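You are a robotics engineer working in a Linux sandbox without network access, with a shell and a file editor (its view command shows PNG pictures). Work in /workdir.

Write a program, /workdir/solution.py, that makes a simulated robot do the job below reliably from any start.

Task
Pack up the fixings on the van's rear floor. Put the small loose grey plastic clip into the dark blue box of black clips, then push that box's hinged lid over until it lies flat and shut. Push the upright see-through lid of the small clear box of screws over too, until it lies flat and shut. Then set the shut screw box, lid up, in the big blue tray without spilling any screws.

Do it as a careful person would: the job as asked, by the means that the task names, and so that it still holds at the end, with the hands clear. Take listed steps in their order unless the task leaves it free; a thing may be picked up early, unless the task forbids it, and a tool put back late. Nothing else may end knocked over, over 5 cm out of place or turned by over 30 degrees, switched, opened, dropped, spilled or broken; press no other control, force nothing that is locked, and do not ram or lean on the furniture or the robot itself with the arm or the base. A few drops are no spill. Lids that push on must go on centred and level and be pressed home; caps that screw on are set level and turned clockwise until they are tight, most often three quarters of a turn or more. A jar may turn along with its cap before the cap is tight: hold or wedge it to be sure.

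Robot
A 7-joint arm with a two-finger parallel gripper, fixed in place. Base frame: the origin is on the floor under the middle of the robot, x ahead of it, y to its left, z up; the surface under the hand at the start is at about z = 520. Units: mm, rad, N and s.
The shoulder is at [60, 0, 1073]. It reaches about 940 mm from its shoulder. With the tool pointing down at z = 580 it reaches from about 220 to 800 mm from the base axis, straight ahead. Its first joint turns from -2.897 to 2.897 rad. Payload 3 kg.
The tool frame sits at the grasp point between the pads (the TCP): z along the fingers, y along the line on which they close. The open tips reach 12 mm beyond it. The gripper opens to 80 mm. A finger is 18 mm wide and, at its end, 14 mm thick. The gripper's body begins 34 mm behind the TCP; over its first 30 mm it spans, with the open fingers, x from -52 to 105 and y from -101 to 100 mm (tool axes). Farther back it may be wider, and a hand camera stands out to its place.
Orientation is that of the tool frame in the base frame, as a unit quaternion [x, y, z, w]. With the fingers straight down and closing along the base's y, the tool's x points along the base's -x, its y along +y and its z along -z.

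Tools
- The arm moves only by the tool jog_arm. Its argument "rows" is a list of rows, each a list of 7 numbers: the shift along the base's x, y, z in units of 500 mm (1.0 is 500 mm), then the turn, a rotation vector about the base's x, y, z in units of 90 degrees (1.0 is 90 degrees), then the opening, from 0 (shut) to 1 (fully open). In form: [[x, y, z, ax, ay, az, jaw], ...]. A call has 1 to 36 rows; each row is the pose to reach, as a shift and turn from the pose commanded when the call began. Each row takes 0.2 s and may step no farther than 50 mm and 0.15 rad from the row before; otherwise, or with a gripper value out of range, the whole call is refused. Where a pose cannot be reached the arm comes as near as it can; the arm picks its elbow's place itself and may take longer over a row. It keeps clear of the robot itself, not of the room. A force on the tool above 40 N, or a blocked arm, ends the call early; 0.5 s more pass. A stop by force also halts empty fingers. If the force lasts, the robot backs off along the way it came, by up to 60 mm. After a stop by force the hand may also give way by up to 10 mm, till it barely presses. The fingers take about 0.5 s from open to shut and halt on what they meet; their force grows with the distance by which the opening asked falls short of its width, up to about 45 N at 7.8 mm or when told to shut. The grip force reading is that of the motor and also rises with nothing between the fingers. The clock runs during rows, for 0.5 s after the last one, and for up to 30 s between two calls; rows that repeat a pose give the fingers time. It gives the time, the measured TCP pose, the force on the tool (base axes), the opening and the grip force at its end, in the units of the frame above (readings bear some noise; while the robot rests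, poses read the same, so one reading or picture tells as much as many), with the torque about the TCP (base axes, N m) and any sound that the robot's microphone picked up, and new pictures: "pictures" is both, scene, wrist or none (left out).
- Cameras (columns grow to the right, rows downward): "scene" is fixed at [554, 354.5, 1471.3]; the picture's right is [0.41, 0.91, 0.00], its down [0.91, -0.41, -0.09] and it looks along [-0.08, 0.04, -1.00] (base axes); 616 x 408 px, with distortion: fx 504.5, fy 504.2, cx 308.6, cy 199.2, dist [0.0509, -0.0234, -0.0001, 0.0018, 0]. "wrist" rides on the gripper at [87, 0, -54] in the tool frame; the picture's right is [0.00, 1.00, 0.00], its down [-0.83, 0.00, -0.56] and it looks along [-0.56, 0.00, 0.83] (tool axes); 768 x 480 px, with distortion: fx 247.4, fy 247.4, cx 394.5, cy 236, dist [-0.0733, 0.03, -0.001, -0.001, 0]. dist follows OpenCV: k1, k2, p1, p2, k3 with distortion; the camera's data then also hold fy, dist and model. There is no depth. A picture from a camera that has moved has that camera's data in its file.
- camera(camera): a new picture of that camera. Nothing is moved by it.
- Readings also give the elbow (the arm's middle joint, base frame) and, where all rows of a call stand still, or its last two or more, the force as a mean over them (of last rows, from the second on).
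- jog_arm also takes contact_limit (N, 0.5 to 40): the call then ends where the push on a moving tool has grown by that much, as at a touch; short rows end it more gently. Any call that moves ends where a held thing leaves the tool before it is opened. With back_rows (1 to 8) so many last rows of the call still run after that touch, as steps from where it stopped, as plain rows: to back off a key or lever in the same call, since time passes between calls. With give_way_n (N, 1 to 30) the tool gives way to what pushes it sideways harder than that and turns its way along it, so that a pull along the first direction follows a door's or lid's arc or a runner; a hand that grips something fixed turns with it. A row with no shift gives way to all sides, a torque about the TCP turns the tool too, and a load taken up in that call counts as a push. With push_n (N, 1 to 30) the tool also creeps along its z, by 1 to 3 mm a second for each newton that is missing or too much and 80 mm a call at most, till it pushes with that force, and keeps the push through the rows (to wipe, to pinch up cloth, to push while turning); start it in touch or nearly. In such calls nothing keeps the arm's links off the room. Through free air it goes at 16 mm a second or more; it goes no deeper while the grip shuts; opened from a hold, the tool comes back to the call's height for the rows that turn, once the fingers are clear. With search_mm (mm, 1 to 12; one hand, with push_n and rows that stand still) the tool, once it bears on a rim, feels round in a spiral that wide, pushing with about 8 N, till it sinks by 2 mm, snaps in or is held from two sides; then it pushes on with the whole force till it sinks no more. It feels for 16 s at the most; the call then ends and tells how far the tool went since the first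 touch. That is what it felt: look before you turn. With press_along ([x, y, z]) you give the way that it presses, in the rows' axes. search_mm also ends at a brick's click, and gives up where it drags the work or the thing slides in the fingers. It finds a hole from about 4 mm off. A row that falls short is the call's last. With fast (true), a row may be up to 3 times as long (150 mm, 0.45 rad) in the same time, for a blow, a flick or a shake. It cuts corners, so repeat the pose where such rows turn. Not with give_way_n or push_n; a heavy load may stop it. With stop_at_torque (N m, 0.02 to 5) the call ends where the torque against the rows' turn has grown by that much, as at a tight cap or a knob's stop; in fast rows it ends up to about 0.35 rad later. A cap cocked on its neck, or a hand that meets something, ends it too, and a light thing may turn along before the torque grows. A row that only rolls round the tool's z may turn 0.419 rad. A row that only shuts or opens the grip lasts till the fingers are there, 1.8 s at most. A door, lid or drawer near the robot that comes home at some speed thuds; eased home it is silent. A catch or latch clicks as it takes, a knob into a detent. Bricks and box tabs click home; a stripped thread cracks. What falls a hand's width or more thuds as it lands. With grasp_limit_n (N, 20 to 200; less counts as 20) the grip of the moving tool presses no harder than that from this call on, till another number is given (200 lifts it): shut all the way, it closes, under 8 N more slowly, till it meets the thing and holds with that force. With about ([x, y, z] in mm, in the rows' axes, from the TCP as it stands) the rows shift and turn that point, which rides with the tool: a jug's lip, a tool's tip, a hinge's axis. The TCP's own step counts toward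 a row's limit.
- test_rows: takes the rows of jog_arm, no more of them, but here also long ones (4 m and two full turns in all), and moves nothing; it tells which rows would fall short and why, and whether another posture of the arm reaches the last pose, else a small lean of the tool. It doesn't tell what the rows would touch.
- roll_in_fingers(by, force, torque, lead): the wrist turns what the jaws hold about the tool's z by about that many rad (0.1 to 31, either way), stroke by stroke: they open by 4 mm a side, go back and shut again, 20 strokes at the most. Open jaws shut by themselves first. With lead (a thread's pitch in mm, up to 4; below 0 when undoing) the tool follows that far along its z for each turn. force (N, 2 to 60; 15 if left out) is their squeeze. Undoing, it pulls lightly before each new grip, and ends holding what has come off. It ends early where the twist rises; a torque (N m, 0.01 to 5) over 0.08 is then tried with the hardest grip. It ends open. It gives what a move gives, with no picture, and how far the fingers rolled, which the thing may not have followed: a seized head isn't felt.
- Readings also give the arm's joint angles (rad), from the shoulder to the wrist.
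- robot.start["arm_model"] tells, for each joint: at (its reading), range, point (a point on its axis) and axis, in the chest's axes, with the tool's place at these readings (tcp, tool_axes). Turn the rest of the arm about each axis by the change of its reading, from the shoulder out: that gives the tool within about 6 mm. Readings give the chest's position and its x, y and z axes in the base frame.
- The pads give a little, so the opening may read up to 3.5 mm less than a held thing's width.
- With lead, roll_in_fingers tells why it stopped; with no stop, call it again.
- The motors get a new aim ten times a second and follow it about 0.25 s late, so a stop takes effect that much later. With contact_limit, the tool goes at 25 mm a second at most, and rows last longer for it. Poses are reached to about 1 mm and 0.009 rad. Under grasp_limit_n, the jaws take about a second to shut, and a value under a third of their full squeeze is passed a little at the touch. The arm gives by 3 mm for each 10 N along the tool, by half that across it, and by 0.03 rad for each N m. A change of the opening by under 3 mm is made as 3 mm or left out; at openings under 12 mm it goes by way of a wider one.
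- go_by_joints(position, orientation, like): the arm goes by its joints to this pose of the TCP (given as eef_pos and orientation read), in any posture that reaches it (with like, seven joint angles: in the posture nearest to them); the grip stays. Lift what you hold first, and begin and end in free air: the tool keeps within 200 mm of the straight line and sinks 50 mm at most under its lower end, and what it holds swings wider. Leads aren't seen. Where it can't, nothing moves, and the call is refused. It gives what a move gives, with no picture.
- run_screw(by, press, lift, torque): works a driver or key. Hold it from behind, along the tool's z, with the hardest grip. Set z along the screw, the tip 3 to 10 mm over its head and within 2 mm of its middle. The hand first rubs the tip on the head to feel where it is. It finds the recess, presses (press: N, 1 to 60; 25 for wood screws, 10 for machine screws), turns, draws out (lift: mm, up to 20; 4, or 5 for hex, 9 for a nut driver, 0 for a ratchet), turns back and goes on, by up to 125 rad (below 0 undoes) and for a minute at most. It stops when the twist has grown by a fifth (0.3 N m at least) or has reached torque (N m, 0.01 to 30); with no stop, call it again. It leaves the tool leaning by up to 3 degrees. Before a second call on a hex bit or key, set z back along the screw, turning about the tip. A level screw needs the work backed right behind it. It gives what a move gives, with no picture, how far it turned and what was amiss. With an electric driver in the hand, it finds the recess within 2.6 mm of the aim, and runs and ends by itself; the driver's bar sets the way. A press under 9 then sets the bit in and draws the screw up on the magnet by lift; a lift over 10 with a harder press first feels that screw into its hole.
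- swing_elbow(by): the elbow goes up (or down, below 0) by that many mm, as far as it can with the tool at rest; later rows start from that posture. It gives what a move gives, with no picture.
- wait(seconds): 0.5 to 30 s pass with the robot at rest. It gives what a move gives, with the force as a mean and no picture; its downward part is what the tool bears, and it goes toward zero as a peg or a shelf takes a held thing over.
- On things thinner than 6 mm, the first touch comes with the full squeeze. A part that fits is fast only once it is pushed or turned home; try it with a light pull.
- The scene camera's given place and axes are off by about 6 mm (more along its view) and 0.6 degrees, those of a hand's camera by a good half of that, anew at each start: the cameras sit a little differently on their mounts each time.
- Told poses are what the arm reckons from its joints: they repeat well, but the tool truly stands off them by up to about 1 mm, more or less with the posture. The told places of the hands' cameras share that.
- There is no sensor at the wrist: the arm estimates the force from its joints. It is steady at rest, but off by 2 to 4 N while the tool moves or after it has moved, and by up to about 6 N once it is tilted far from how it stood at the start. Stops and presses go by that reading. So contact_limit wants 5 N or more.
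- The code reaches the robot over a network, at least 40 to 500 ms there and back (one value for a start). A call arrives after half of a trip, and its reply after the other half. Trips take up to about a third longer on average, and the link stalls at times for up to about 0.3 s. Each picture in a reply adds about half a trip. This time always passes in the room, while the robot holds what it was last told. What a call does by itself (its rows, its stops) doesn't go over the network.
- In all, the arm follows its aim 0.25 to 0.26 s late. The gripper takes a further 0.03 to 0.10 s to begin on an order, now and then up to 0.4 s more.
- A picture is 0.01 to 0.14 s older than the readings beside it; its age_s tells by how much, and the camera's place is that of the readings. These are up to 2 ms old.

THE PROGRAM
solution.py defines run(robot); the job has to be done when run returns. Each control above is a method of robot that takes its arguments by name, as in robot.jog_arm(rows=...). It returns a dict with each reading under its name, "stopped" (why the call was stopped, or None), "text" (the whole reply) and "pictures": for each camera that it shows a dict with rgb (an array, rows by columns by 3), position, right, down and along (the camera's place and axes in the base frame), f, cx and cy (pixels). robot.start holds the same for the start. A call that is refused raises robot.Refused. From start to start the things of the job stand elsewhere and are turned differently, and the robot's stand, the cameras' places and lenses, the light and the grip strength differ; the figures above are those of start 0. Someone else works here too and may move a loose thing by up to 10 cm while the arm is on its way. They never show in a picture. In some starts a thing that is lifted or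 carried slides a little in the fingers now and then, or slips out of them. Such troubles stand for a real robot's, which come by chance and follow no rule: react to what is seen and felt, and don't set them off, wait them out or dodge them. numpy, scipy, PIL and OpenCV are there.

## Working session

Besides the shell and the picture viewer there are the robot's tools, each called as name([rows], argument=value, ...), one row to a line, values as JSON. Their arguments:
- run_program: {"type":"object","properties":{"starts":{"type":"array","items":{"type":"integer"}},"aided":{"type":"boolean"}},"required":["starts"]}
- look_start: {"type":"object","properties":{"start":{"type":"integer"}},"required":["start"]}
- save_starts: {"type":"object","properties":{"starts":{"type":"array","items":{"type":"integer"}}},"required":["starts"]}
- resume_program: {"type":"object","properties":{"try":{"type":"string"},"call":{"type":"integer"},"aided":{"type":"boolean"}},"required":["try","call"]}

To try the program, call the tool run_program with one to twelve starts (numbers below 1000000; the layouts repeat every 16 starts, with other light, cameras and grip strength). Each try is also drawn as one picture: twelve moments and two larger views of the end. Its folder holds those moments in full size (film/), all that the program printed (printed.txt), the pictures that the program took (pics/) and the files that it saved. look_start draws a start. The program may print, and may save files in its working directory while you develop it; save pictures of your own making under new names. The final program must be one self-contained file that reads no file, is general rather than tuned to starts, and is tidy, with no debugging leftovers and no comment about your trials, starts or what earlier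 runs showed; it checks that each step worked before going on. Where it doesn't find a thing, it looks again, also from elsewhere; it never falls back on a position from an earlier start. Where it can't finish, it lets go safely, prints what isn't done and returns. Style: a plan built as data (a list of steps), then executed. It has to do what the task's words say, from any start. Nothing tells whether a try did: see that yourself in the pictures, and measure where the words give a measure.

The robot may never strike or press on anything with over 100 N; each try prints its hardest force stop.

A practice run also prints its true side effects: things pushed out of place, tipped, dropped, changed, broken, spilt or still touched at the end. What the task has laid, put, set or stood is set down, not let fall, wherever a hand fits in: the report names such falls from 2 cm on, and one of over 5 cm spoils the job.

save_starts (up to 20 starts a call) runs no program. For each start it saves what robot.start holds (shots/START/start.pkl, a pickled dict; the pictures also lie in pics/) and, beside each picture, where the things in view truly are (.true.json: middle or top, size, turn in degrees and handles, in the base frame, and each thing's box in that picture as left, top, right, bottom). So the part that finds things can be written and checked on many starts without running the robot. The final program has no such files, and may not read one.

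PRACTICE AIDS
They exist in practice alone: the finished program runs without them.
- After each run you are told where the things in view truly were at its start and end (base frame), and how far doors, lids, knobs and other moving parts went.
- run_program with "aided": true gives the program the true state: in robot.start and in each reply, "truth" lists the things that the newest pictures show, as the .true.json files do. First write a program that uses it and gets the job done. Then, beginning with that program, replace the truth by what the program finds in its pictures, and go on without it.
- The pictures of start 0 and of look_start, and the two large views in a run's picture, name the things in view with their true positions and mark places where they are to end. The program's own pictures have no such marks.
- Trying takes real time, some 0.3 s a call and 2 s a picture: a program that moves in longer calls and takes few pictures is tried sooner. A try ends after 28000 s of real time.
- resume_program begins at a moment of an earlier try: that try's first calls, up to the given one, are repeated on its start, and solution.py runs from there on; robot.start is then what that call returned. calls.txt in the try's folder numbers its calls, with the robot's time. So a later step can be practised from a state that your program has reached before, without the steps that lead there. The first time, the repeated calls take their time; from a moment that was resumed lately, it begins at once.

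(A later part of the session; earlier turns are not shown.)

```bash
cd /workdir/dev; ls; wc -l p*.py; cat build.sh; ls ../runs | tail -20
```

```text
build.sh
clipdata.py
clipsum.py
data.py
dbg.py
ed.py
fake.py
feas.py
geo.py
head.py
head2.py
lib.py
mont.py
mounts.pkl
p0_head.py
p1_things.py
p2_vision.py
p3_hand.py
p4_sight.py
p5_moves.py
p6_job.py
rep.py
seg.py
t_agree.py
t_box.py
t_cal.py
t_col.py
t_find.py
t_fp.py
t_inbox.py
t_map.py
t_ov.py
t_ov2.py
t_ov3.py
t_shape.py
t_shape2.py
t_speck.py
x_clip.py
x_drop.py
x_hold.py
x_tmp.py
   74 p0_head.py
  109 p1_things.py
  295 p2_vision.py
  168 p3_hand.py
  204 p4_sight.py
  157 p5_moves.py
  283 p6_job.py
 1290 total
#!/bin/bash
cd /workdir/dev
if [ "$1" = final ]; then cat p[0-9]_*.py > ../solution.py; else cat p[0-9]_*.py dbg.py $2 > ../solution.py; fi
python -m pyflakes ../solution.py 2>/dev/null || python -m py_compile ../solution.py
013_start27
013_start28
013_start29
013_start30
013_start31
014_start32
015_start33
016_start17
016_start26
016_start33
017_start17
018_start17
019_start0
019_start1
019_start2
019_start4
020_start17
020_start20
020_start3
020_start6
```

```bash
cd /workdir/dev; cat p0*.py p1*.py p2*.py
```

```text
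"""Pack up the fixings on the van's floor.

The things are found by fitting their known shapes to pictures of the wrist camera. Each
move near them is chosen among many candidates by the arm's reach and the hand's clearance.
Units are mm, degrees and N, in the base frame unless said otherwise.
"""
import copy
import heapq
from collections import namedtuple
from contextlib import suppress
from itertools import product

import cv2
import numpy as np
from scipy.ndimage import map_coordinates
from scipy.optimize import least_squares
from scipy.spatial.transform import Rotation

FLOOR = 520.0
UP = np.array([0.0, 0.0, 1.0])


class Setback(Exception):
    """A step did not go as planned."""


def heading(yaw):
    """The level unit vector that points this way."""
    return np.array([np.cos(np.radians(yaw)), np.sin(np.radians(yaw)), 0.0])


def bearing(way):
    return np.degrees(np.arctan2(way[1], way[0]))


def wrap(angle):
    return (angle + 180.0) % 360.0 - 180.0


def turned(yaw, lean=(0.0, 0.0)):
    """The turn by yaw about the vertical, followed by a swing of 'down' toward lean."""
    angle = np.radians(np.hypot(*lean))
    x, y = np.array([lean[1], -lean[0]]) / max(np.hypot(*lean), 1e-9)
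    cross = np.array([[0, 0, y], [0, 0, -x], [-y, x, 0]])
    swing = np.eye(3) + np.sin(angle) * cross + (1 - np.cos(angle)) * cross @ cross
    c, s = np.cos(np.radians(yaw)), np.sin(np.radians(yaw))
    return swing @ [[c, -s, 0], [s, c, 0], [0, 0, 1]]


def yaw_and_lean(axes):
    """The inverse of turned."""
    down = -axes[:, 2]
    size = np.hypot(*down[:2])
    lean = down[:2] / max(size, 1e-9) * np.degrees(np.arctan2(size, -down[2]))
    return bearing(turned(0, lean).T @ axes[:, 0]), lean


def corners(xs, ys, zs):
    return np.array(list(product(xs, ys, zs)), float)


def skin(low, high, spacing):
    """Points all over a block's faces."""
    points = corners(*(np.linspace(a, b, int(np.ceil(abs(b - a) / spacing)) + 1) for a, b in zip(low, high)))
    return points[(np.isclose(points, low) | np.isclose(points, high)).any(axis=1)]


def rounded(length, width, radius, z):
    """Points round a level rectangle with rounded corners."""
    return np.array([heading(a) * radius + [sx * (length / 2 - radius), sy * (width / 2 - radius), z]
                     for sx, sy, first in ((1, 1, 0), (-1, 1, 90), (-1, -1, 180), (1, -1, 270))
                     for a in range(first, first + 91, 30)])


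# ---------------------------------------------------------------- the things

# A convex piece with a visible outline. A label shows only to the sides named in faces.
Part = namedtuple('Part', 'points colour on_lid faces', defaults=(False, ()))
# A block that the hand must keep off.
Solid = namedtuple('Solid', 'centre axes half')
YAW, LID = 3, 6


class Thing:
    """A thing of known shape. A box's own x runs along its hinge, its y toward the hinge.

    state: x, y, z of the middle of its foot, yaw, lean (2) and the lid's angle.
    """

    def __init__(self, name, size, parts=(), hinge=None, lid_length=0.0, lid_angles=(0,)):
        self.name, self.size, self.parts = name, np.array(size, float), parts
        self.hinge, self.lid_length, self.lid_angles = hinge, lid_length, lid_angles
        self.state = None

    def frame(self, on_lid=False, state=None):
        """Axes and origin of the body, or of the lid, which lies along -y from its hinge."""
        state = self.state if state is None else state
        axes, origin = turned(state[YAW], state[4:6]), state[:3]
        if not on_lid:
            return axes, origin
        c, s = np.cos(np.radians(state[LID])), np.sin(np.radians(state[LID]))
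        return axes @ [[1, 0, 0], [0, c, s], [0, -s, c]], origin + axes @ self.hinge

    def to_base(self, points, on_lid=False, state=None):
        axes, origin = self.frame(on_lid, state)
        return np.asarray(points, float) @ axes.T + origin

    def holds(self, points, margin=0.0):
        """Whether all the points lie over the thing's foot, margin within its edge."""
        axes, origin = self.frame()
        return bool((np.abs((points - origin) @ axes[:, :2]) < self.size[:2] / 2 - margin).all())

    def body(self):
        return Solid(self.to_base(UP * self.size[2] / 2), self.frame()[0], self.size / 2)

    def lid(self):
        return Solid(self.to_base([0, -self.lid_length / 2, 0.7], on_lid=True), self.frame(on_lid=True)[0],
                     np.array([self.size[0] / 2, self.lid_length / 2, 1.5]))

    def walls(self, thickness):
        x, y, z = self.size / 2
        t = thickness / 2
        blocks = [((s * (x - t), 0, z), (t, y, z)) for s in (-1, 1)]
        blocks += [((0, s * (y - t), z), (x, t, z)) for s in (-1, 1)]
        return [Solid(self.to_base(centre), self.frame()[0], np.array(half)) for centre, half in blocks]

    def skin(self):
        """Points all over the body."""
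        return self.to_base(skin(self.size * [-0.5, -0.5, 0], self.size * [0.5, 0.5, 1], 8))

    def leans(self):
        return bool(self.state[4:6].any())

    def moved_from(self, state):
        """How far the body's corners stand from where they would in that state."""
        points = corners(*(np.outer(self.size, (-0.5, 0.5))))
        return np.linalg.norm(self.to_base(points) - self.to_base(points, state=state), axis=1).max()


def solid_corners(solid):
    return corners(*np.outer(solid.half, (-1, 1))) @ solid.axes.T + solid.centre


def distance(points, solids):
    """The least distance from the points to the solids."""
    least = np.inf
    for solid in solids:
        own = solid.axes.T @ points.T - (solid.centre @ solid.axes)[:, None]
        least = min(least, (np.maximum(np.abs(own) - solid.half[:, None], 0) ** 2).sum(axis=0).min())
    return np.sqrt(least)


def make_tray():
    shell = np.vstack([rounded(306, 206, 12, 30), rounded(306, 206, 12, 28), rounded(298, 198, 10, 0.5)])
    return Thing('tray', (306, 206, 30), [Part(shell, 'blue')])


def make_clip_box():
    shell = np.vstack([rounded(99.5, 91, 7, 45.5), rounded(98, 87, 7, 1)])
    lid = corners((-49.5, 49.5), (-94.7, 0), (0, 1.5))
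    return Thing('clip box', (100, 91, 46), [Part(shell, 'blue'), Part(lid, 'blue', on_lid=True)],
                 hinge=np.array([0, 45.7, 47.2]), lid_length=94.5, lid_angles=(110, 75, 40, 0))


def make_screw_box():
    front_label = Part(corners((-27.2, 35), (-33.5,), (4, 28.5)), 'yellow', faces=[(0, -1, 0)])
    lid_label = Part(corners((-35, 35), (-45, -24.8), (1.5,)), 'white', on_lid=True, faces=[UP, -UP])
    return Thing('screw box', (104, 66, 30), [front_label, lid_label],
                 hinge=np.array([0, 34.3, 31.0]), lid_length=68.0, lid_angles=(135, 90, 45, 0))


def make_clip():
    """Its own x runs from its ring to its block."""
    return Thing('clip', (26, 14, 6))


def clip_covers(x, y):
    ring = np.abs(np.hypot(x + 6, y) - 5.2) < 1.8
    neck = (np.abs(x - 3) < 3) & (np.abs(y) < 2)
    block = (np.abs(x - 9) < 4) & (np.abs(y) < 6)
    return ring | neck | block


# ---------------------------------------------------------------- pictures

WOOD = np.array([1.36, 1.0, 0.66])


def square(size):
    return np.ones((size, size), np.uint8)


class View:
    """A picture with its camera. mount: shift and turn by which the camera sits off its told place."""

    def __init__(self, picture, mount=np.zeros(6), opening=None):
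        self.camera = picture
        self.set_mount(mount)
        self.rgb = cv2.GaussianBlur(picture['rgb'].astype(np.float32), (0, 0), 0.7)
        self.usable = np.ones(self.rgb.shape[:2], bool)
        if opening is not None:
            self.hide_hand(opening)
        self.light = self.balance_on_wood()
        r, g, b = np.moveaxis(self.rgb, 2, 0)
        self.warmth = (r - b) / (r + b + 6)
        self.contrast = {'blue': b - r, 'yellow': g - b, 'white': self.rgb.min(axis=2)}
        self.masks = {'blue': (self.warmth < -0.15) & (b > 1.2 * g),
                      'yellow': (g - b > 0.45 * (g + b)) & (g > 0.68 * r) & (r > 0.9 * g) & (g > 0.5 * self.light),
                      'white': (np.abs(self.warmth - 0.04) < 0.13) & (b > min(1.1 * self.light, 170))}

    def set_mount(self, mount):
        told = np.column_stack([self.camera['right'], self.camera['down'], self.camera['along']])
        self.mount = mount
        self.axes = told @ Rotation.from_rotvec(mount[3:], degrees=True).as_matrix()
        self.place = self.camera['position'] + told @ mount[:3]

    def hide_hand(self, opening):
        hand = np.zeros(self.usable.shape, np.uint8)
        for low, high in finger_blocks(opening):
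            pixels = self.pixels((corners(*zip(low, high)) - CAMERA_PLACE) @ CAMERA_AXES)
            cv2.fillConvexPoly(hand, cv2.convexHull(pixels.astype(np.int32)), 1)
        hand[int(0.86 * len(hand)):] = 1
        self.usable = cv2.dilate(hand, square(21)) == 0

    def balance_on_wood(self):
        """Take the colour cast out of the picture; returns how bright the wooden floor is."""
        r, g, b = np.moveaxis(self.rgb, 2, 0)
        wood = self.usable & (r > 1.35 * b) & (r < 3.2 * b) & (g > 1.15 * b) & (r > 1.12 * g) & (g > 40)
        if wood.mean() < 0.03:
            return float(np.percentile(g, 70))
        light = float(np.median(g[wood]))
        gain = WOOD / np.median(self.rgb[wood] / g[wood, None], axis=0)
        self.rgb *= np.clip(gain, 0.85, 1.18).astype(np.float32)
        return light

    def without(self, solids):
        """This view, with the places where the solids show counted as unseen."""
        view = copy.copy(self)
        view.usable = self.usable & ~self.silhouette([solid_corners(solid) for solid in solids], grow=3)
        return view

    def local(self, points):
        return (points - self.place) @ self.axes

    def pixels(self, local):
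        camera = self.camera
        x, y = np.moveaxis(np.clip(local[..., :2] / np.maximum(local[..., 2:], 1.0), -2.5, 2.5), -1, 0)
        k1, k2, p1, p2, k3 = camera.get('dist', np.zeros(5))
        r2 = x * x + y * y
        bulge = 1 + r2 * (k1 + r2 * (k2 + r2 * k3))
        u = x * bulge + 2 * p1 * x * y + p2 * (r2 + 2 * x * x)
        v = y * bulge + 2 * p2 * x * y + p1 * (r2 + 2 * y * y)
        pixels = np.stack([camera['f'] * u + camera['cx'], camera.get('fy', camera['f']) * v + camera['cy']], -1)
        return np.where((local[..., 2:] > 1.0) & (r2[..., None] < 4.5), pixels, -1000.0)

    def project(self, points):
        return self.pixels(self.local(points))

    def cast(self, pixel, z):
        """Where the ray through this pixel meets the level z."""
        camera = self.camera
        lens = np.array([[camera['f'], 0, camera['cx']], [0, camera.get('fy', camera['f']), camera['cy']], [0, 0, 1]])
        flat = cv2.undistortPoints(np.array([[pixel]], float), lens, np.asarray(camera.get('dist', np.zeros(5)), float))
        ray = self.axes @ [*flat[0, 0], 1.0]
        return self.place + ray * (z - self.place[2]) / min(ray[2], -0.05)

    def sample(self, image, pixels):
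        return map_coordinates(image.astype(np.float32, copy=False), [pixels[..., 1], pixels[..., 0]], order=1)

    def from_above(self, images, centre, radius, yaw=0.0):
        """The images as seen on a level square of 1 mm cells round centre, and the cells' points."""
        steps = np.arange(-radius, radius + 1.0)
        grid = np.dstack([*np.meshgrid(steps, steps), np.zeros((len(steps),) * 2)]) @ turned(yaw).T + centre
        pixels = self.project(grid).astype(np.float32)
        return [cv2.remap(image.astype(np.float32), pixels, None, cv2.INTER_LINEAR) for image in images], grid

    def hull(self, points):
        """The indices of the points that lie on their outline in this view, in order."""
        local = self.local(points)
        flat = local[:, :2] / np.maximum(local[:, 2:], 1.0)
        return cv2.convexHull(flat.astype(np.float32), returnPoints=False)[:, 0]

    def silhouette(self, bodies, grow=0):
        mask = np.zeros(self.usable.shape, np.uint8)
        for points in bodies:
            ring = self.local(points[self.hull(points)])
            rim = np.linspace(ring, np.roll(ring, -1, 0), 4, endpoint=False, axis=1).reshape(-1, 3)
            rim[:, 2] = np.maximum(rim[:, 2], np.linalg.norm(rim[:, :2], axis=1) / 2.1 + 1.1)
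            cv2.fillPoly(mask, [np.round(self.pixels(rim) * 8).astype(np.int32)], 1, shift=3)
        return (cv2.dilate(mask, square(2 * grow + 1)) if grow else mask) > 0

    def faces(self, thing, part, state):
        """Whether the camera is on a side from which the part shows."""
        axes, origin = thing.frame(part.on_lid, state)
        sight = (self.place - origin) @ axes - part.points.mean(axis=0)
        return not part.faces or max(np.dot(part.faces, sight)) > 0.15 * np.linalg.norm(sight)

    def patches(self, colour):
        """The larger patches of that colour, each as a mask with its holes filled."""
        mask = (self.masks[colour] & self.usable).astype(np.uint8)
        mask = cv2.morphologyEx(cv2.morphologyEx(mask, cv2.MORPH_OPEN, square(2)), cv2.MORPH_CLOSE, square(7))
        outlines = cv2.findContours(mask, cv2.RETR_EXTERNAL, cv2.CHAIN_APPROX_SIMPLE)[0]
        return [cv2.fillPoly(np.zeros_like(mask), [outline], 1) > 0
                for outline in sorted(outlines, key=cv2.contourArea)[::-1][:8] if cv2.contourArea(outline) > 40]


def middle_of(mask):
    moments = cv2.moments(mask.view(np.uint8), binaryImage=True)
    return np.array([moments['m10'], moments['m01']]) / max(moments['m00'], 1)


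Marks = namedtuple('Marks', 'view part points pixels normals tried')
Fit = namedtuple('Fit', 'state mount fitting tried')


def outline_marks(view, thing, state, part, search):
    """Where the picture shows the part's outline, within search pixels of where it is expected."""
    placed = thing.to_base(part.points, part.on_lid, state)
    if view.local(placed)[:, 2].min() < 5 or not view.faces(thing, part, state):
        return None
    ring = part.points[view.hull(placed)]
    points, ahead = [], []
    for a, b in zip(ring, np.roll(ring, -1, 0)):
        length = np.linalg.norm(b - a)
        along = np.arange(2.5, length - 2.4, 4.0)[:, None]
        points.append(a + (b - a) * along / length)
        ahead.append(a + (b - a) * (along + 0.5) / length)
    points, ahead = np.vstack(points), np.vstack(ahead)
    pixels = view.project(thing.to_base(points, part.on_lid, state))
    way = view.project(thing.to_base(ahead, part.on_lid, state)) - pixels
    normals = way[:, ::-1] * [1, -1] / np.maximum(np.linalg.norm(way, axis=1, keepdims=True), 1e-9)

    alike = [thing.to_base(other.points, other.on_lid, state)
             for other in thing.parts if other is not part and other.colour == part.colour]
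    offsets = np.arange(-search - 2, search + 2.1, 0.5)
    lines = pixels[:, None] + normals[:, None] * offsets[:, None]
    shown = view.sample(view.usable, lines).min(axis=1) > 0.99
    shown &= view.sample(view.silhouette(alike), pixels + 2 * normals) < 0.01
    if shown.sum() < 6:
        return None
    points, pixels, normals, lines = points[shown], pixels[shown], normals[shown], lines[shown]

    profile = view.sample(view.contrast[part.colour], lines)
    drop = sum(profile[:, 4 - k:-4 - k] - profile[:, 4 + k:len(offsets) - 4 + k] for k in (1, 2, 3)) / 3
    rows, best = np.arange(len(drop)), np.clip(drop.argmax(axis=1), 1, drop.shape[1] - 2)
    before, peak, after = (drop[rows, best + k] for k in (-1, 0, 1))
    shift = offsets[best + 4] + 0.25 * (before - after) / np.minimum(before - 2 * peak + after, -1e-6)
    found = (peak >= np.maximum(before, after)) & (peak > max(7.0, 0.2 * np.percentile(peak, 80)))
    if part.colour == 'blue':
        warmth = view.sample(view.warmth, lines)
        found &= (warmth[rows, best] < 0.1) & (warmth[rows, best + 8] > warmth[rows, best] + 0.1)
    return Marks(view, part, points[found], (pixels + normals * shift[:, None])[found], normals[found], len(rows))


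def fit(thing, guess, views, spread, fit_mount=False):
    """Fit the thing's outlines to the views; spread says how far each number of the guess may be off."""
    spread = np.r_[spread, np.array([4, 4, 4, 0.5, 0.5, 0.5]) * fit_mount]
    prior = np.r_[guess, views[0].mount]
    free = spread > 0

    def unpack(scaled):
        values = prior.copy()
        values[free] += scaled * spread[free]
        for view in views if fit_mount else ():
            view.set_mount(values[7:])
        return values[:7], values[7:]

    def misfit(scaled):
        state = unpack(scaled)[0]
        return np.concatenate([((marks.view.project(thing.to_base(marks.points, marks.part.on_lid, state))
                                 - marks.pixels) * marks.normals).sum(axis=1) for marks in found])

    scaled = np.zeros(free.sum())
    for search in (16, 10, 6, 3, 3):
        state = unpack(scaled)[0]
        found = [outline_marks(view, thing, state, part, search) for view in views for part in thing.parts]
        found = [marks for marks in found if marks]
        if not found:
            return Fit(*unpack(scaled), 0, 0)
        scaled = least_squares(lambda s: np.r_[misfit(s), 0.7 * s], scaled,
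                               loss='cauchy', f_scale=search / 4, max_nfev=12).x
    fitting = (np.abs(misfit(scaled)) < 1.5).sum()
    return Fit(*unpack(scaled), fitting, sum(marks.tried for marks in found))


def guesses(thing, view, yaws, lid_angles, z=FLOOR):
    """The states in which the thing covers the view's patches of its colours best, best first."""
    colours = sorted({part.colour for part in thing.parts})

    def shape(state, colour):
        bodies = [thing.to_base(part.points, part.on_lid, state)
                  for part in thing.parts if part.colour == colour and view.faces(thing, part, state)]
        return view.silhouette(bodies) & view.usable

    def laid_on(pixel, colour, yaw, lid):
        state = np.array([0, 0, z, yaw, 0, 0, lid], float)
        middle = np.mean([thing.to_base(part.points.mean(axis=0), part.on_lid, state)
                          for part in thing.parts if part.colour == colour], axis=0)
        target = view.cast(pixel, middle[2])
        state[:2] = (target - middle)[:2]
        covered = shape(state, colour)
        if covered.any():
            state[:2] += (target - view.cast(middle_of(covered), middle[2]))[:2]
        return state

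    scored = []
    for colour in colours:
        for patch in view.patches(colour):
            pixel, area = middle_of(patch), np.count_nonzero(patch)
            spot = view.cast(pixel, z + thing.size[2])
            expected = np.prod(thing.size[:2]) * (view.camera['f'] / view.local(spot)[2]) ** 2
            if np.hypot(*spot[:2]) > 1000 or not 0.02 * expected < area < 4 * expected:
                continue
            for yaw, lid in product(yaws, lid_angles):
                state = laid_on(pixel, colour, yaw, lid)
                covered = shape(state, colour)
                score = np.count_nonzero(covered & patch) / np.count_nonzero(covered | patch)
                if score > 0.35:
                    others = [(shape(state, other), view.masks[other]) for other in colours if other != colour]
                    score += sum(np.count_nonzero(a & b) / (np.count_nonzero(a) + 10) for a, b in others)
                    scored.append((score, state))
    return [state for _, state in sorted(scored, key=lambda item: -item[0])]


def outline_contrast(thing, view):
    """How much more wood the view shows just outside the thing's outline than just inside it (-1 to 1)."""
    shape = view.silhouette([thing.to_base(part.points, part.on_lid) for part in thing.parts]).view(np.uint8)
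    bands = [(shrink(shape, square(9)) != shrink(shape, square(41))) & view.usable for shrink in (cv2.dilate, cv2.erode)]
    outside, inside = (np.count_nonzero(view.warmth[band] > 0.12) / (np.count_nonzero(band) + 1) for band in bands)
    return outside - inside


def find_clip(view, centre, radius):
    """The place and yaw round centre at which the view shows the clip lying flat, if it does."""
    (warmth, green, seen), grid = view.from_above([view.warmth, view.rgb[..., 1], view.usable], centre, radius + 20)
    seen = (seen > 0.99).astype(np.float32)
    around = cv2.blur(green * seen, (41, 41)) / np.maximum(cv2.blur(seen, (41, 41)), 1e-3)
    grey = np.clip((0.25 - np.abs(warmth - 0.02)) / 0.13, 0, 1) * np.clip((green / (around + 1) - 0.35) / 0.2, 0, 1)
    x, y = np.meshgrid(np.arange(-19.0, 20), np.arange(-19.0, 20))
    near = np.linalg.norm(grid - centre, axis=2) <= radius

    def mean_over(shape, least):
        weights = (shape / shape.sum()).astype(np.float32)
        share = cv2.filter2D(seen, -1, weights)
        return np.where(share > least, cv2.filter2D(grey * seen, -1, weights) / np.maximum(share, least), np.nan)

    def match(yaw):
        c, s, _ = heading(yaw)
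        inside = clip_covers(c * x + s * y, c * y - s * x)
        away = cv2.distanceTransform((~inside).astype(np.uint8), cv2.DIST_L2, 5)
        score = np.nan_to_num(mean_over(inside, 0.75) - mean_over((away > 1.5) & (away < 5.5), 0.4)) * near
        best = np.unravel_index(score.argmax(), score.shape)
        return score[best], yaw, grid[best]

    rough = max((match(yaw) for yaw in range(0, 360, 15)), key=lambda found: found[0])[1]
    score, yaw, place = max((match(rough + change) for change in range(-9, 10, 3)), key=lambda found: found[0])
    return (place, yaw) if score > 0.6 else None


def find_speck(view, centre, radius):
    """The place and yaw of the nearest grey speck on the wood that could be the clip, on edge or half hidden."""
    blue = cv2.dilate((view.warmth < -0.22).view(np.uint8), square(3)) > 0
    images = [(np.abs(view.warmth - 0.02) < 0.17) & ~blue, view.warmth > 0.2, view.rgb[..., 1], view.usable]
    (grey, wood, green, seen), grid = view.from_above(images, centre, radius + 30)
    grey = cv2.morphologyEx((grey > 0.5).view(np.uint8), cv2.MORPH_OPEN, square(3))
    count, labels = cv2.connectedComponents(cv2.dilate(grey, square(5)))
    specks = []
    for halo in (labels == label for label in range(1, count)):
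        speck, around = halo & (grey > 0), (cv2.dilate(halo.view(np.uint8), square(5)) > 0) & ~halo
        if 25 < speck.sum() < 450 and seen[around].mean() > 0.6 and wood[around].mean() > 0.35:
            place = grid[speck].mean(axis=0)
            way = np.linalg.svd(grid[speck] - place, full_matrices=False)[2][0]
            is_hole = np.percentile(green[speck], 75) < 0.55 * np.median(green[around])
            if np.ptp(grid[speck] @ way) < 36 and np.linalg.norm(place - centre) < radius and not is_hole:
                specks.append((place, bearing(way)))
    return min(specks, key=lambda speck: np.linalg.norm(speck[0] - centre), default=None)
```

```bash
cd /workdir/dev; cat p3*.py p4*.py
```

```text
# ---------------------------------------------------------------- the hand and the arm

# Measures of the hand, in the tool frame.
CAMERA_PLACE = np.array([87.0, 0.0, -54.0])
CAMERA_AXES = np.array([[0, -0.826, -0.563], [1, 0, 0], [0, -0.563, 0.826]])
TIP, PAD, FINGER = 12.3, 9.5, 14.0    # a finger's end, half its width, its thickness
BODY_BLOCKS = [((-21, -101, -70), (21, 101, -34)), ((-31, -103, -128), (31, 103, -70)),
               ((-53, -18, -90), (-29, 18, -45)), ((73, -15, -84), (106, 15, -47)),
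               ((25, -10, -95), (80, 10, -68)), ((-45, -45, -200), (45, 45, -128))]
WIDE, SHUT = 80.0, 0.0
OPENING = 6
SAFE_Z = FLOOR + 175    # at this height of the TCP the hand clears the open lids
UPRIGHT_REACH = 720.0    # how far from the shoulder the upright hand gets to the floor
TURN_RANGE = (-100, 195)    # the wrist's range of yaw, counted from straight outward


def finger_blocks(opening):
    blocks = [((-PAD, 0, -12), (PAD, FINGER, TIP)), ((-10.5, 5, -34), (10.5, 26, -12))]
    return [(np.array(block) + [0, opening / 2, 0]) * [1, side, 1] for block in blocks for side in (-1, 1)]


BODY_SKIN = np.vstack([skin(*block, 8) for block in BODY_BLOCKS])
FINGER_SKIN = np.vstack([skin(*block, 5) for block in finger_blocks(0)[1::2]])


def pose(place, yaw, lean=(0.0, 0.0), opening=WIDE):
    """A pose of the hand. Its fingers point down, swung toward lean; its camera looks along yaw."""
    least = bearing(place) + sum(TURN_RANGE) / 2 - 180
    return np.array([*place, least + (yaw - least) % 360, *lean[:2], opening], float)


def tool_axes(yaw, lean):
    return turned(yaw, lean[:2]) * [-1, 1, -1]


def from_tool(points, q):
    return np.asarray(points) @ tool_axes(q[YAW], q[4:6]).T + q[:3]


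def to_tool(points, q):
    return (points - q[:3]) @ tool_axes(q[YAW], q[4:6])


def at_height(q, z):
    return np.r_[q[:2], z, q[3:]]


def raised(q, by):
    return at_height(q, q[2] + by)


def opened(q, opening):
    return np.r_[q[:OPENING], opening]


def along(path, step, turn):
    """Poses along the path, after its first, no more than step and turn apart."""
    poses = []
    for a, b in zip(path, path[1:]):
        count = np.ceil(max(1, np.linalg.norm((b - a)[:3]) / step, np.linalg.norm((b - a)[3:6]) / turn))
        poses += list(np.linspace(a, b, int(count) + 1)[1:])
    return poses


def clearance(path, solids, load=np.zeros((0, 3))):
    """How near the hand, with the points of its load, comes to the solids along the path."""
    gap = np.inf
    for q in sorted([path[0], *along(path, 14, 8)], key=lambda q: q[2]):
        finger = FINGER_SKIN + [0, q[OPENING] / 2, 0]
        body = from_tool(BODY_SKIN, q)
        points = np.vstack([from_tool(np.vstack([finger, finger * [1, -1, 1], load]), q), body[body[:, 2] < SAFE_Z]])
        gap = min(gap, body[:, 2].min() - FLOOR - 15, distance(points, solids))
        if gap < 1:
            break
    return gap


class Arm:
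    """The robot's arm, moved by poses in the base frame."""

    def __init__(self, robot):
        self.robot = robot
        self.shoulder = np.array(robot.start['chest position']) + [60, 0, 0]
        self.opening, self.gripping, self.clicks = WIDE, False, 0
        self.note(robot.start)

    def note(self, reading):
        self.reading = reading
        self.width, self.force = reading['grip_width'], np.array(reading['ft_force'])
        self.clicks += 'click' in str(reading.get('heard'))
        self.gripping &= 'left the tool' not in str(reading.get('stopped'))
        axes = Rotation.from_quat(reading['orientation']).as_matrix()
        self.pose = pose(reading['eef_pos'], *yaw_and_lean(axes * [-1, 1, -1]), self.opening)

    def reach_margin(self, q):
        """By how much the arm's links could stretch beyond this pose."""
        if not TURN_RANGE[0] <= q[YAW] - bearing(q[:3] - self.shoulder) <= TURN_RANGE[1]:
            return -np.inf
        fingers = tool_axes(q[YAW], q[4:6])[:, 2]
        flange = q[:3] - 207 * fingers - self.shoulder
        aside = (flange @ fingers) * fingers - flange
        wrist = flange + 88 * aside / np.linalg.norm(aside)
        out, down = np.hypot(*wrist[:2]), -wrist[2]
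        dip = min(0.4125, np.arctan2(down, out))
        return 392.8 - np.hypot(out - 326.6 * np.cos(dip), down - 326.6 * np.sin(dip))

    def rows(self, origin, poses):
        back = tool_axes(origin[YAW], origin[4:6]).T
        turns = Rotation.from_matrix([tool_axes(q[YAW], q[4:6]) @ back for q in poses]).as_rotvec(degrees=True)
        return [np.r_[(q - origin)[:3] / 500, turn / 90, np.clip(q[OPENING] / WIDE, 0, 1)].tolist()
                for q, turn in zip(poses, turns)]

    def can_follow(self, path):
        poses = along([self.pose, *path], 300, 45)
        return 'every row is in reach' in self.robot.test_rows(rows=self.rows(self.pose, poses))['text']

    def move(self, *path, step=40.0, **options):
        """Move through the poses of the path; returns whether it got to the end with no stop."""
        poses = [self.pose, *along([self.pose, *path], step, 7.5)]
        for first in range(0, len(poses) - 1, 22):
            origin, *part = poses[first:first + 23]
            self.opening = part[-1][OPENING]
            self.note(self.robot.jog_arm(rows=self.rows(origin, part), **options))
            if self.reading['stopped']:
                return False
        return True

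    def go(self, *path, **options):
        if not self.move(*path, **options):
            raise Setback(f"the arm was stopped ({self.reading['stopped']})")

    def creep(self, *path):
        """Move slowly, and not on against anything firm."""
        self.go(*path, step=4.0, contact_limit=12)

    def route(self, goal):
        """The way to goal over the top of everything."""
        level = max(SAFE_Z, min(self.pose[2], goal[2]))
        return [at_height(q, max(level, q[2])) for q in (self.pose, goal)] + [goal]

    def travel(self, goal):
        if np.linalg.norm((goal - self.pose)[:6]) > 2 or goal[OPENING] != self.opening:
            self.go(*self.route(goal))
        if not self.gripping and abs(self.width - self.opening) > 4:
            self.move(self.pose)

    def grip(self, force):
        self.gripping = True
        self.move(*[opened(self.pose, SHUT)] * 4, grasp_limit_n=force)

    def release(self, opening):
        self.gripping = False
        self.move(*[opened(self.pose, opening)] * 4)

    def feel_down(self, expected):
        """Sink to a touch, which is expected at this height; returns how far above that it came."""
        for _ in range(5):
            before = self.pose[2]
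            if self.move(at_height(self.pose, expected - 6), step=1.0, contact_limit=5):
                break
            if self.pose[2] < expected + 1.5 or before - self.pose[2] < 1.0:
                break
        return self.pose[2] - expected

    def is_holding(self, least=3.0, most=WIDE):
        return self.gripping and least < self.width < most


# ---------------------------------------------------------------- finding the things

LID_SHUT = 8.0    # a lid seen under this angle lies on its box

# How far a guess at a state may be off, for a thing that stands level and for one that may lean.
LEVEL_SPREAD, FREE_SPREAD = [20, 20, 0, 12, 0, 0, 20], [20, 20, 15, 12, 20, 20, 8]


def is_sound(found, share=0.6):
    return found.tried >= 24 and found.fitting >= share * found.tried and -10 < found.state[LID] < 160


def adopt(thing, fits):
    """Give the thing the state of the best sound fit; returns whether there was one."""
    fits = list(filter(is_sound, fits))
    if fits:
        thing.state = max(fits, key=lambda found: 2 * found.fitting - found.tried).state
    return bool(fits)


class Scene:
    """What is known of the things' places, and the looking that keeps it true."""

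    def __init__(self, arm):
        self.arm, self.mount = arm, np.zeros(6)
        self.tray, self.clip = make_tray(), make_clip()
        self.clip_box, self.screw_box = self.boxes = make_clip_box(), make_screw_box()
        self.inside_before = None

    def solids(self, *but):
        """All that stands in the hand's way, but for these things."""
        boxes = [box for box in self.boxes if box not in but and box.state is not None]
        return self.tray.walls(9) + [solid for box in boxes for solid in (box.body(), box.lid())]

    def ground(self, place):
        """The height of what a thing stands on at this place."""
        return FLOOR + 3 * self.tray.holds(place)

    def look(self, camera='wrist'):
        arm = self.arm
        picture = arm.robot.camera(camera=camera)['pictures'][camera]
        if camera == 'scene':
            return View(picture)
        return View(picture, self.mount, arm.width if arm.is_holding() else arm.opening)

    def look_pose(self, target, yaw, back, z):
        """The pose, drawn in to the arm's reach, in which the camera stands back from target."""
        opening = SHUT if self.arm.is_holding() else WIDE
        q = pose([*(target + (CAMERA_PLACE[0] - back) * heading(yaw))[:2], z], yaw, opening=opening)
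        while -np.inf < self.arm.reach_margin(q) < 6 and np.hypot(*q[:2]) > 400:
            q[:2] *= 0.99
        return q

    def in_sight(self, target, q, but=()):
        camera = from_tool(CAMERA_PLACE, q)
        return distance(np.linspace(target + 8 * UP, camera, 60), self.solids(*but)) > 4

    def views_of(self, target, yaw, back, but=()):
        """Views of target from one side after another: near ones first, then wider ones."""
        sides = (0, 70, -70, 140, -140)
        near = [self.look_pose(target, yaw + side, back, SAFE_Z + 5) for side in sides]
        near.sort(key=lambda q: not self.in_sight(target, q, but))
        wide = [self.look_pose(target, yaw + side, 170, SAFE_Z + 65) for side in (*sides, 180)]
        for q in near + wide:
            if self.arm.reach_margin(q) > 0 and self.arm.can_follow(self.arm.route(q)):
                self.arm.travel(q)
                yield self.look()

    def guess_tray(self):
        """The tray's rough state, from the start pose or from poses turned and drawn back from it."""
        start = self.arm.pose
        for back, turn in ((0, 0), (0, 80), (80, -70), (120, 160)):
            self.arm.travel(pose(start[:3] - back * heading(bearing(start)), start[YAW] + turn))
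            for camera in ('scene', 'wrist'):
                states = guesses(self.tray, self.look(camera), range(0, 180, 10), (0,))
                if states:
                    yield states[0]

    def find_tray(self):
        """Fit the tray from two sides, which also tells how the camera sits on its mount."""
        for state in self.guess_tray():
            views = []
            for side in (150, 0):
                self.arm.travel(self.look_pose(state[:3], bearing(state) + side, 87, FLOOR + 270))
                views.append(self.look())
                for guess in guesses(self.tray, views[-1], range(0, 180, 10), (0,))[:1]:
                    state = fit(self.tray, guess, views[-1:], [30, 30, 0, 8, 0, 0, 0]).state
            found = fit(self.tray, state, views, [30, 30, 0, 5, 0, 0, 0], fit_mount=True)
            if found.fitting > max(200, 0.75 * found.tried):
                self.tray.state, self.mount = found.state, found.mount
                return
        raise Setback('the tray was not found')

    def clear_view(self, thing, view):
        """The view without what could be taken for this thing, or could hide it."""
        if thing is self.clip:
            return view.without(self.solids())
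        if thing is self.clip_box:
            return view.without([self.tray.body()])
        return view.without([] if self.clip_box.state is None else [self.clip_box.body(), self.clip_box.lid()])

    def fit_level(self, thing, guess, view):
        z = FLOOR if thing is self.tray else self.ground(guess[:3])
        return fit(thing, np.r_[guess[:2], z, guess[YAW], 0, 0, guess[LID]], [view], LEVEL_SPREAD)

    def search(self, thing, view, afresh=False):
        """Find a box or the tray in the view, where it was or anywhere else; returns whether it was found."""
        view = self.clear_view(thing, view)
        fits = [] if thing.state is None else [self.fit_level(thing, thing.state, view)]
        if afresh or not fits or not is_sound(fits[0], 0.72):
            yaws = range(0, 360, 15) if thing.state is None else thing.state[YAW] + np.arange(-75, 76, 15)
            fits += [self.fit_level(thing, guess, view) for guess in guesses(thing, view, yaws, thing.lid_angles)[:4]]
        return adopt(thing, fits)

    def update(self, view, but=None):
        """Note where the view shows the tray and the boxes."""
        for thing in (*self.boxes, self.tray):
            if thing is not but and thing.state is not None:
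                self.search(thing, view)

    def measure_leaning(self, box):
        """Fit the box to views from three sides, free to lean on something; returns whether it was found."""
        views, starts = [], [box.state]
        for side in (0, 50, -50, 180):
            q = self.look_pose(box.state[:3], box.state[YAW] + 90 + side, 140, SAFE_Z)
            if self.arm.reach_margin(q) > 0 and self.arm.can_follow(self.arm.route(q)) and len(views) < 3:
                self.arm.travel(q)
                views.append(self.clear_view(box, self.look()))
                starts += guesses(box, views[-1], range(0, 360, 15), box.lid_angles, FLOOR + 10)[:2]
        if not adopt(box, [fit(box, start, views, FREE_SPREAD) for start in starts] if len(views) > 1 else []):
            return False
        if np.hypot(*box.state[4:6]) < 6:
            box.state[[2, 4, 5]] = self.ground(box.state[:3]), 0, 0
        return True

    def spot_clip(self, view, centre, radius):
        """Find the clip on the floor or in the tray round centre; returns whether it was found."""
        centre = np.r_[centre[:2], FLOOR + 3]
        found = find_clip(self.clear_view(self.clip, view), centre, radius)
        if not found:
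            screws, clips = self.screw_box, self.clip_box
            mouth = Solid(clips.to_base(44 * UP), clips.frame()[0], np.array([47, 42, 1]))
            found = find_speck(view.without([screws.body(), screws.lid(), mouth]), centre, min(radius, 150))
        if found:
            place, ground = found[0], self.ground(found[0])
            self.clip.state = np.r_[view.cast(view.project(place), ground + 3)[:2], ground, found[1], 0, 0, 0]
        return bool(found)

    def look_into_box(self):
        """The view from over the clip box, and how light and colourless each 1 mm cell of its inside is."""
        box = self.clip_box
        self.arm.travel(self.look_pose(box.state[:3], box.state[YAW] + 90, 20, SAFE_Z))
        view = self.look()
        self.update(view)
        mouth = view.silhouette([box.to_base(corners((-46, 46), (-41, 41), (box.size[2],)))]) & view.usable
        (grey,), _ = view.from_above([view.rgb.min(axis=2) / view.light * mouth], box.to_base(8 * UP), 48, box.state[YAW])
        return view, grey

    def shows_clip(self, inside):
        """Whether the clip box's inside shows a light patch that it did not show before."""
        gain = cv2.morphologyEx(inside, cv2.MORPH_OPEN, square(3)) / (cv2.dilate(self.inside_before, square(5)) + 0.04)
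        return np.sort(gain.ravel())[-25] > 1.5

    def locate_body(self, thing):
        if thing.state is None:
            target, yaw = self.tray.state[:3] + 150 * heading(bearing(self.tray.state)), bearing(self.tray.state)
        else:
            target, yaw = thing.state[:3], self.arm.pose[YAW] if thing is self.tray else thing.state[YAW] + 90
        for number, view in enumerate(self.views_of(target, yaw, 90, but=[thing])):
            found = self.search(thing, view, afresh=True)
            self.update(view, but=thing)
            if thing is self.screw_box and thing.state is not None:
                on_rim = distance(thing.skin(), self.tray.walls(5)) < 3
                if on_rim if found else number % 3 == 1:
                    found = self.measure_leaning(thing)
            if found:
                return
        raise Setback(f'the {thing.name} was not found')

    def locate_clip(self):
        known = self.clip.state is not None
        target = self.clip.state[:3] if known else np.mean([box.state[:3] for box in self.boxes], axis=0)
        for view in self.views_of(target, self.arm.pose[YAW], 50):
            self.update(view)
            if self.spot_clip(view, target, 130) or self.spot_clip(view, target, 280):
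                return
        raise Setback('the clip was not found')

    def locate(self, thing):
        """Look for the thing from above, from as many sides as it takes."""
        if thing is self.clip:
            self.locate_clip()
        else:
            self.locate_body(thing)

    def spot(self, thing):
        """Look from where the hand hovers; returns whether the thing shows near its place."""
        view = self.look()
        if thing is self.clip:
            return self.spot_clip(view, thing.state[:3], 110)
        view = self.clear_view(thing, view)
        if thing is self.clip_box:
            return outline_contrast(thing, view) > 0.72
        return adopt(thing, [fit(thing, thing.state, [view], LEVEL_SPREAD)])
```

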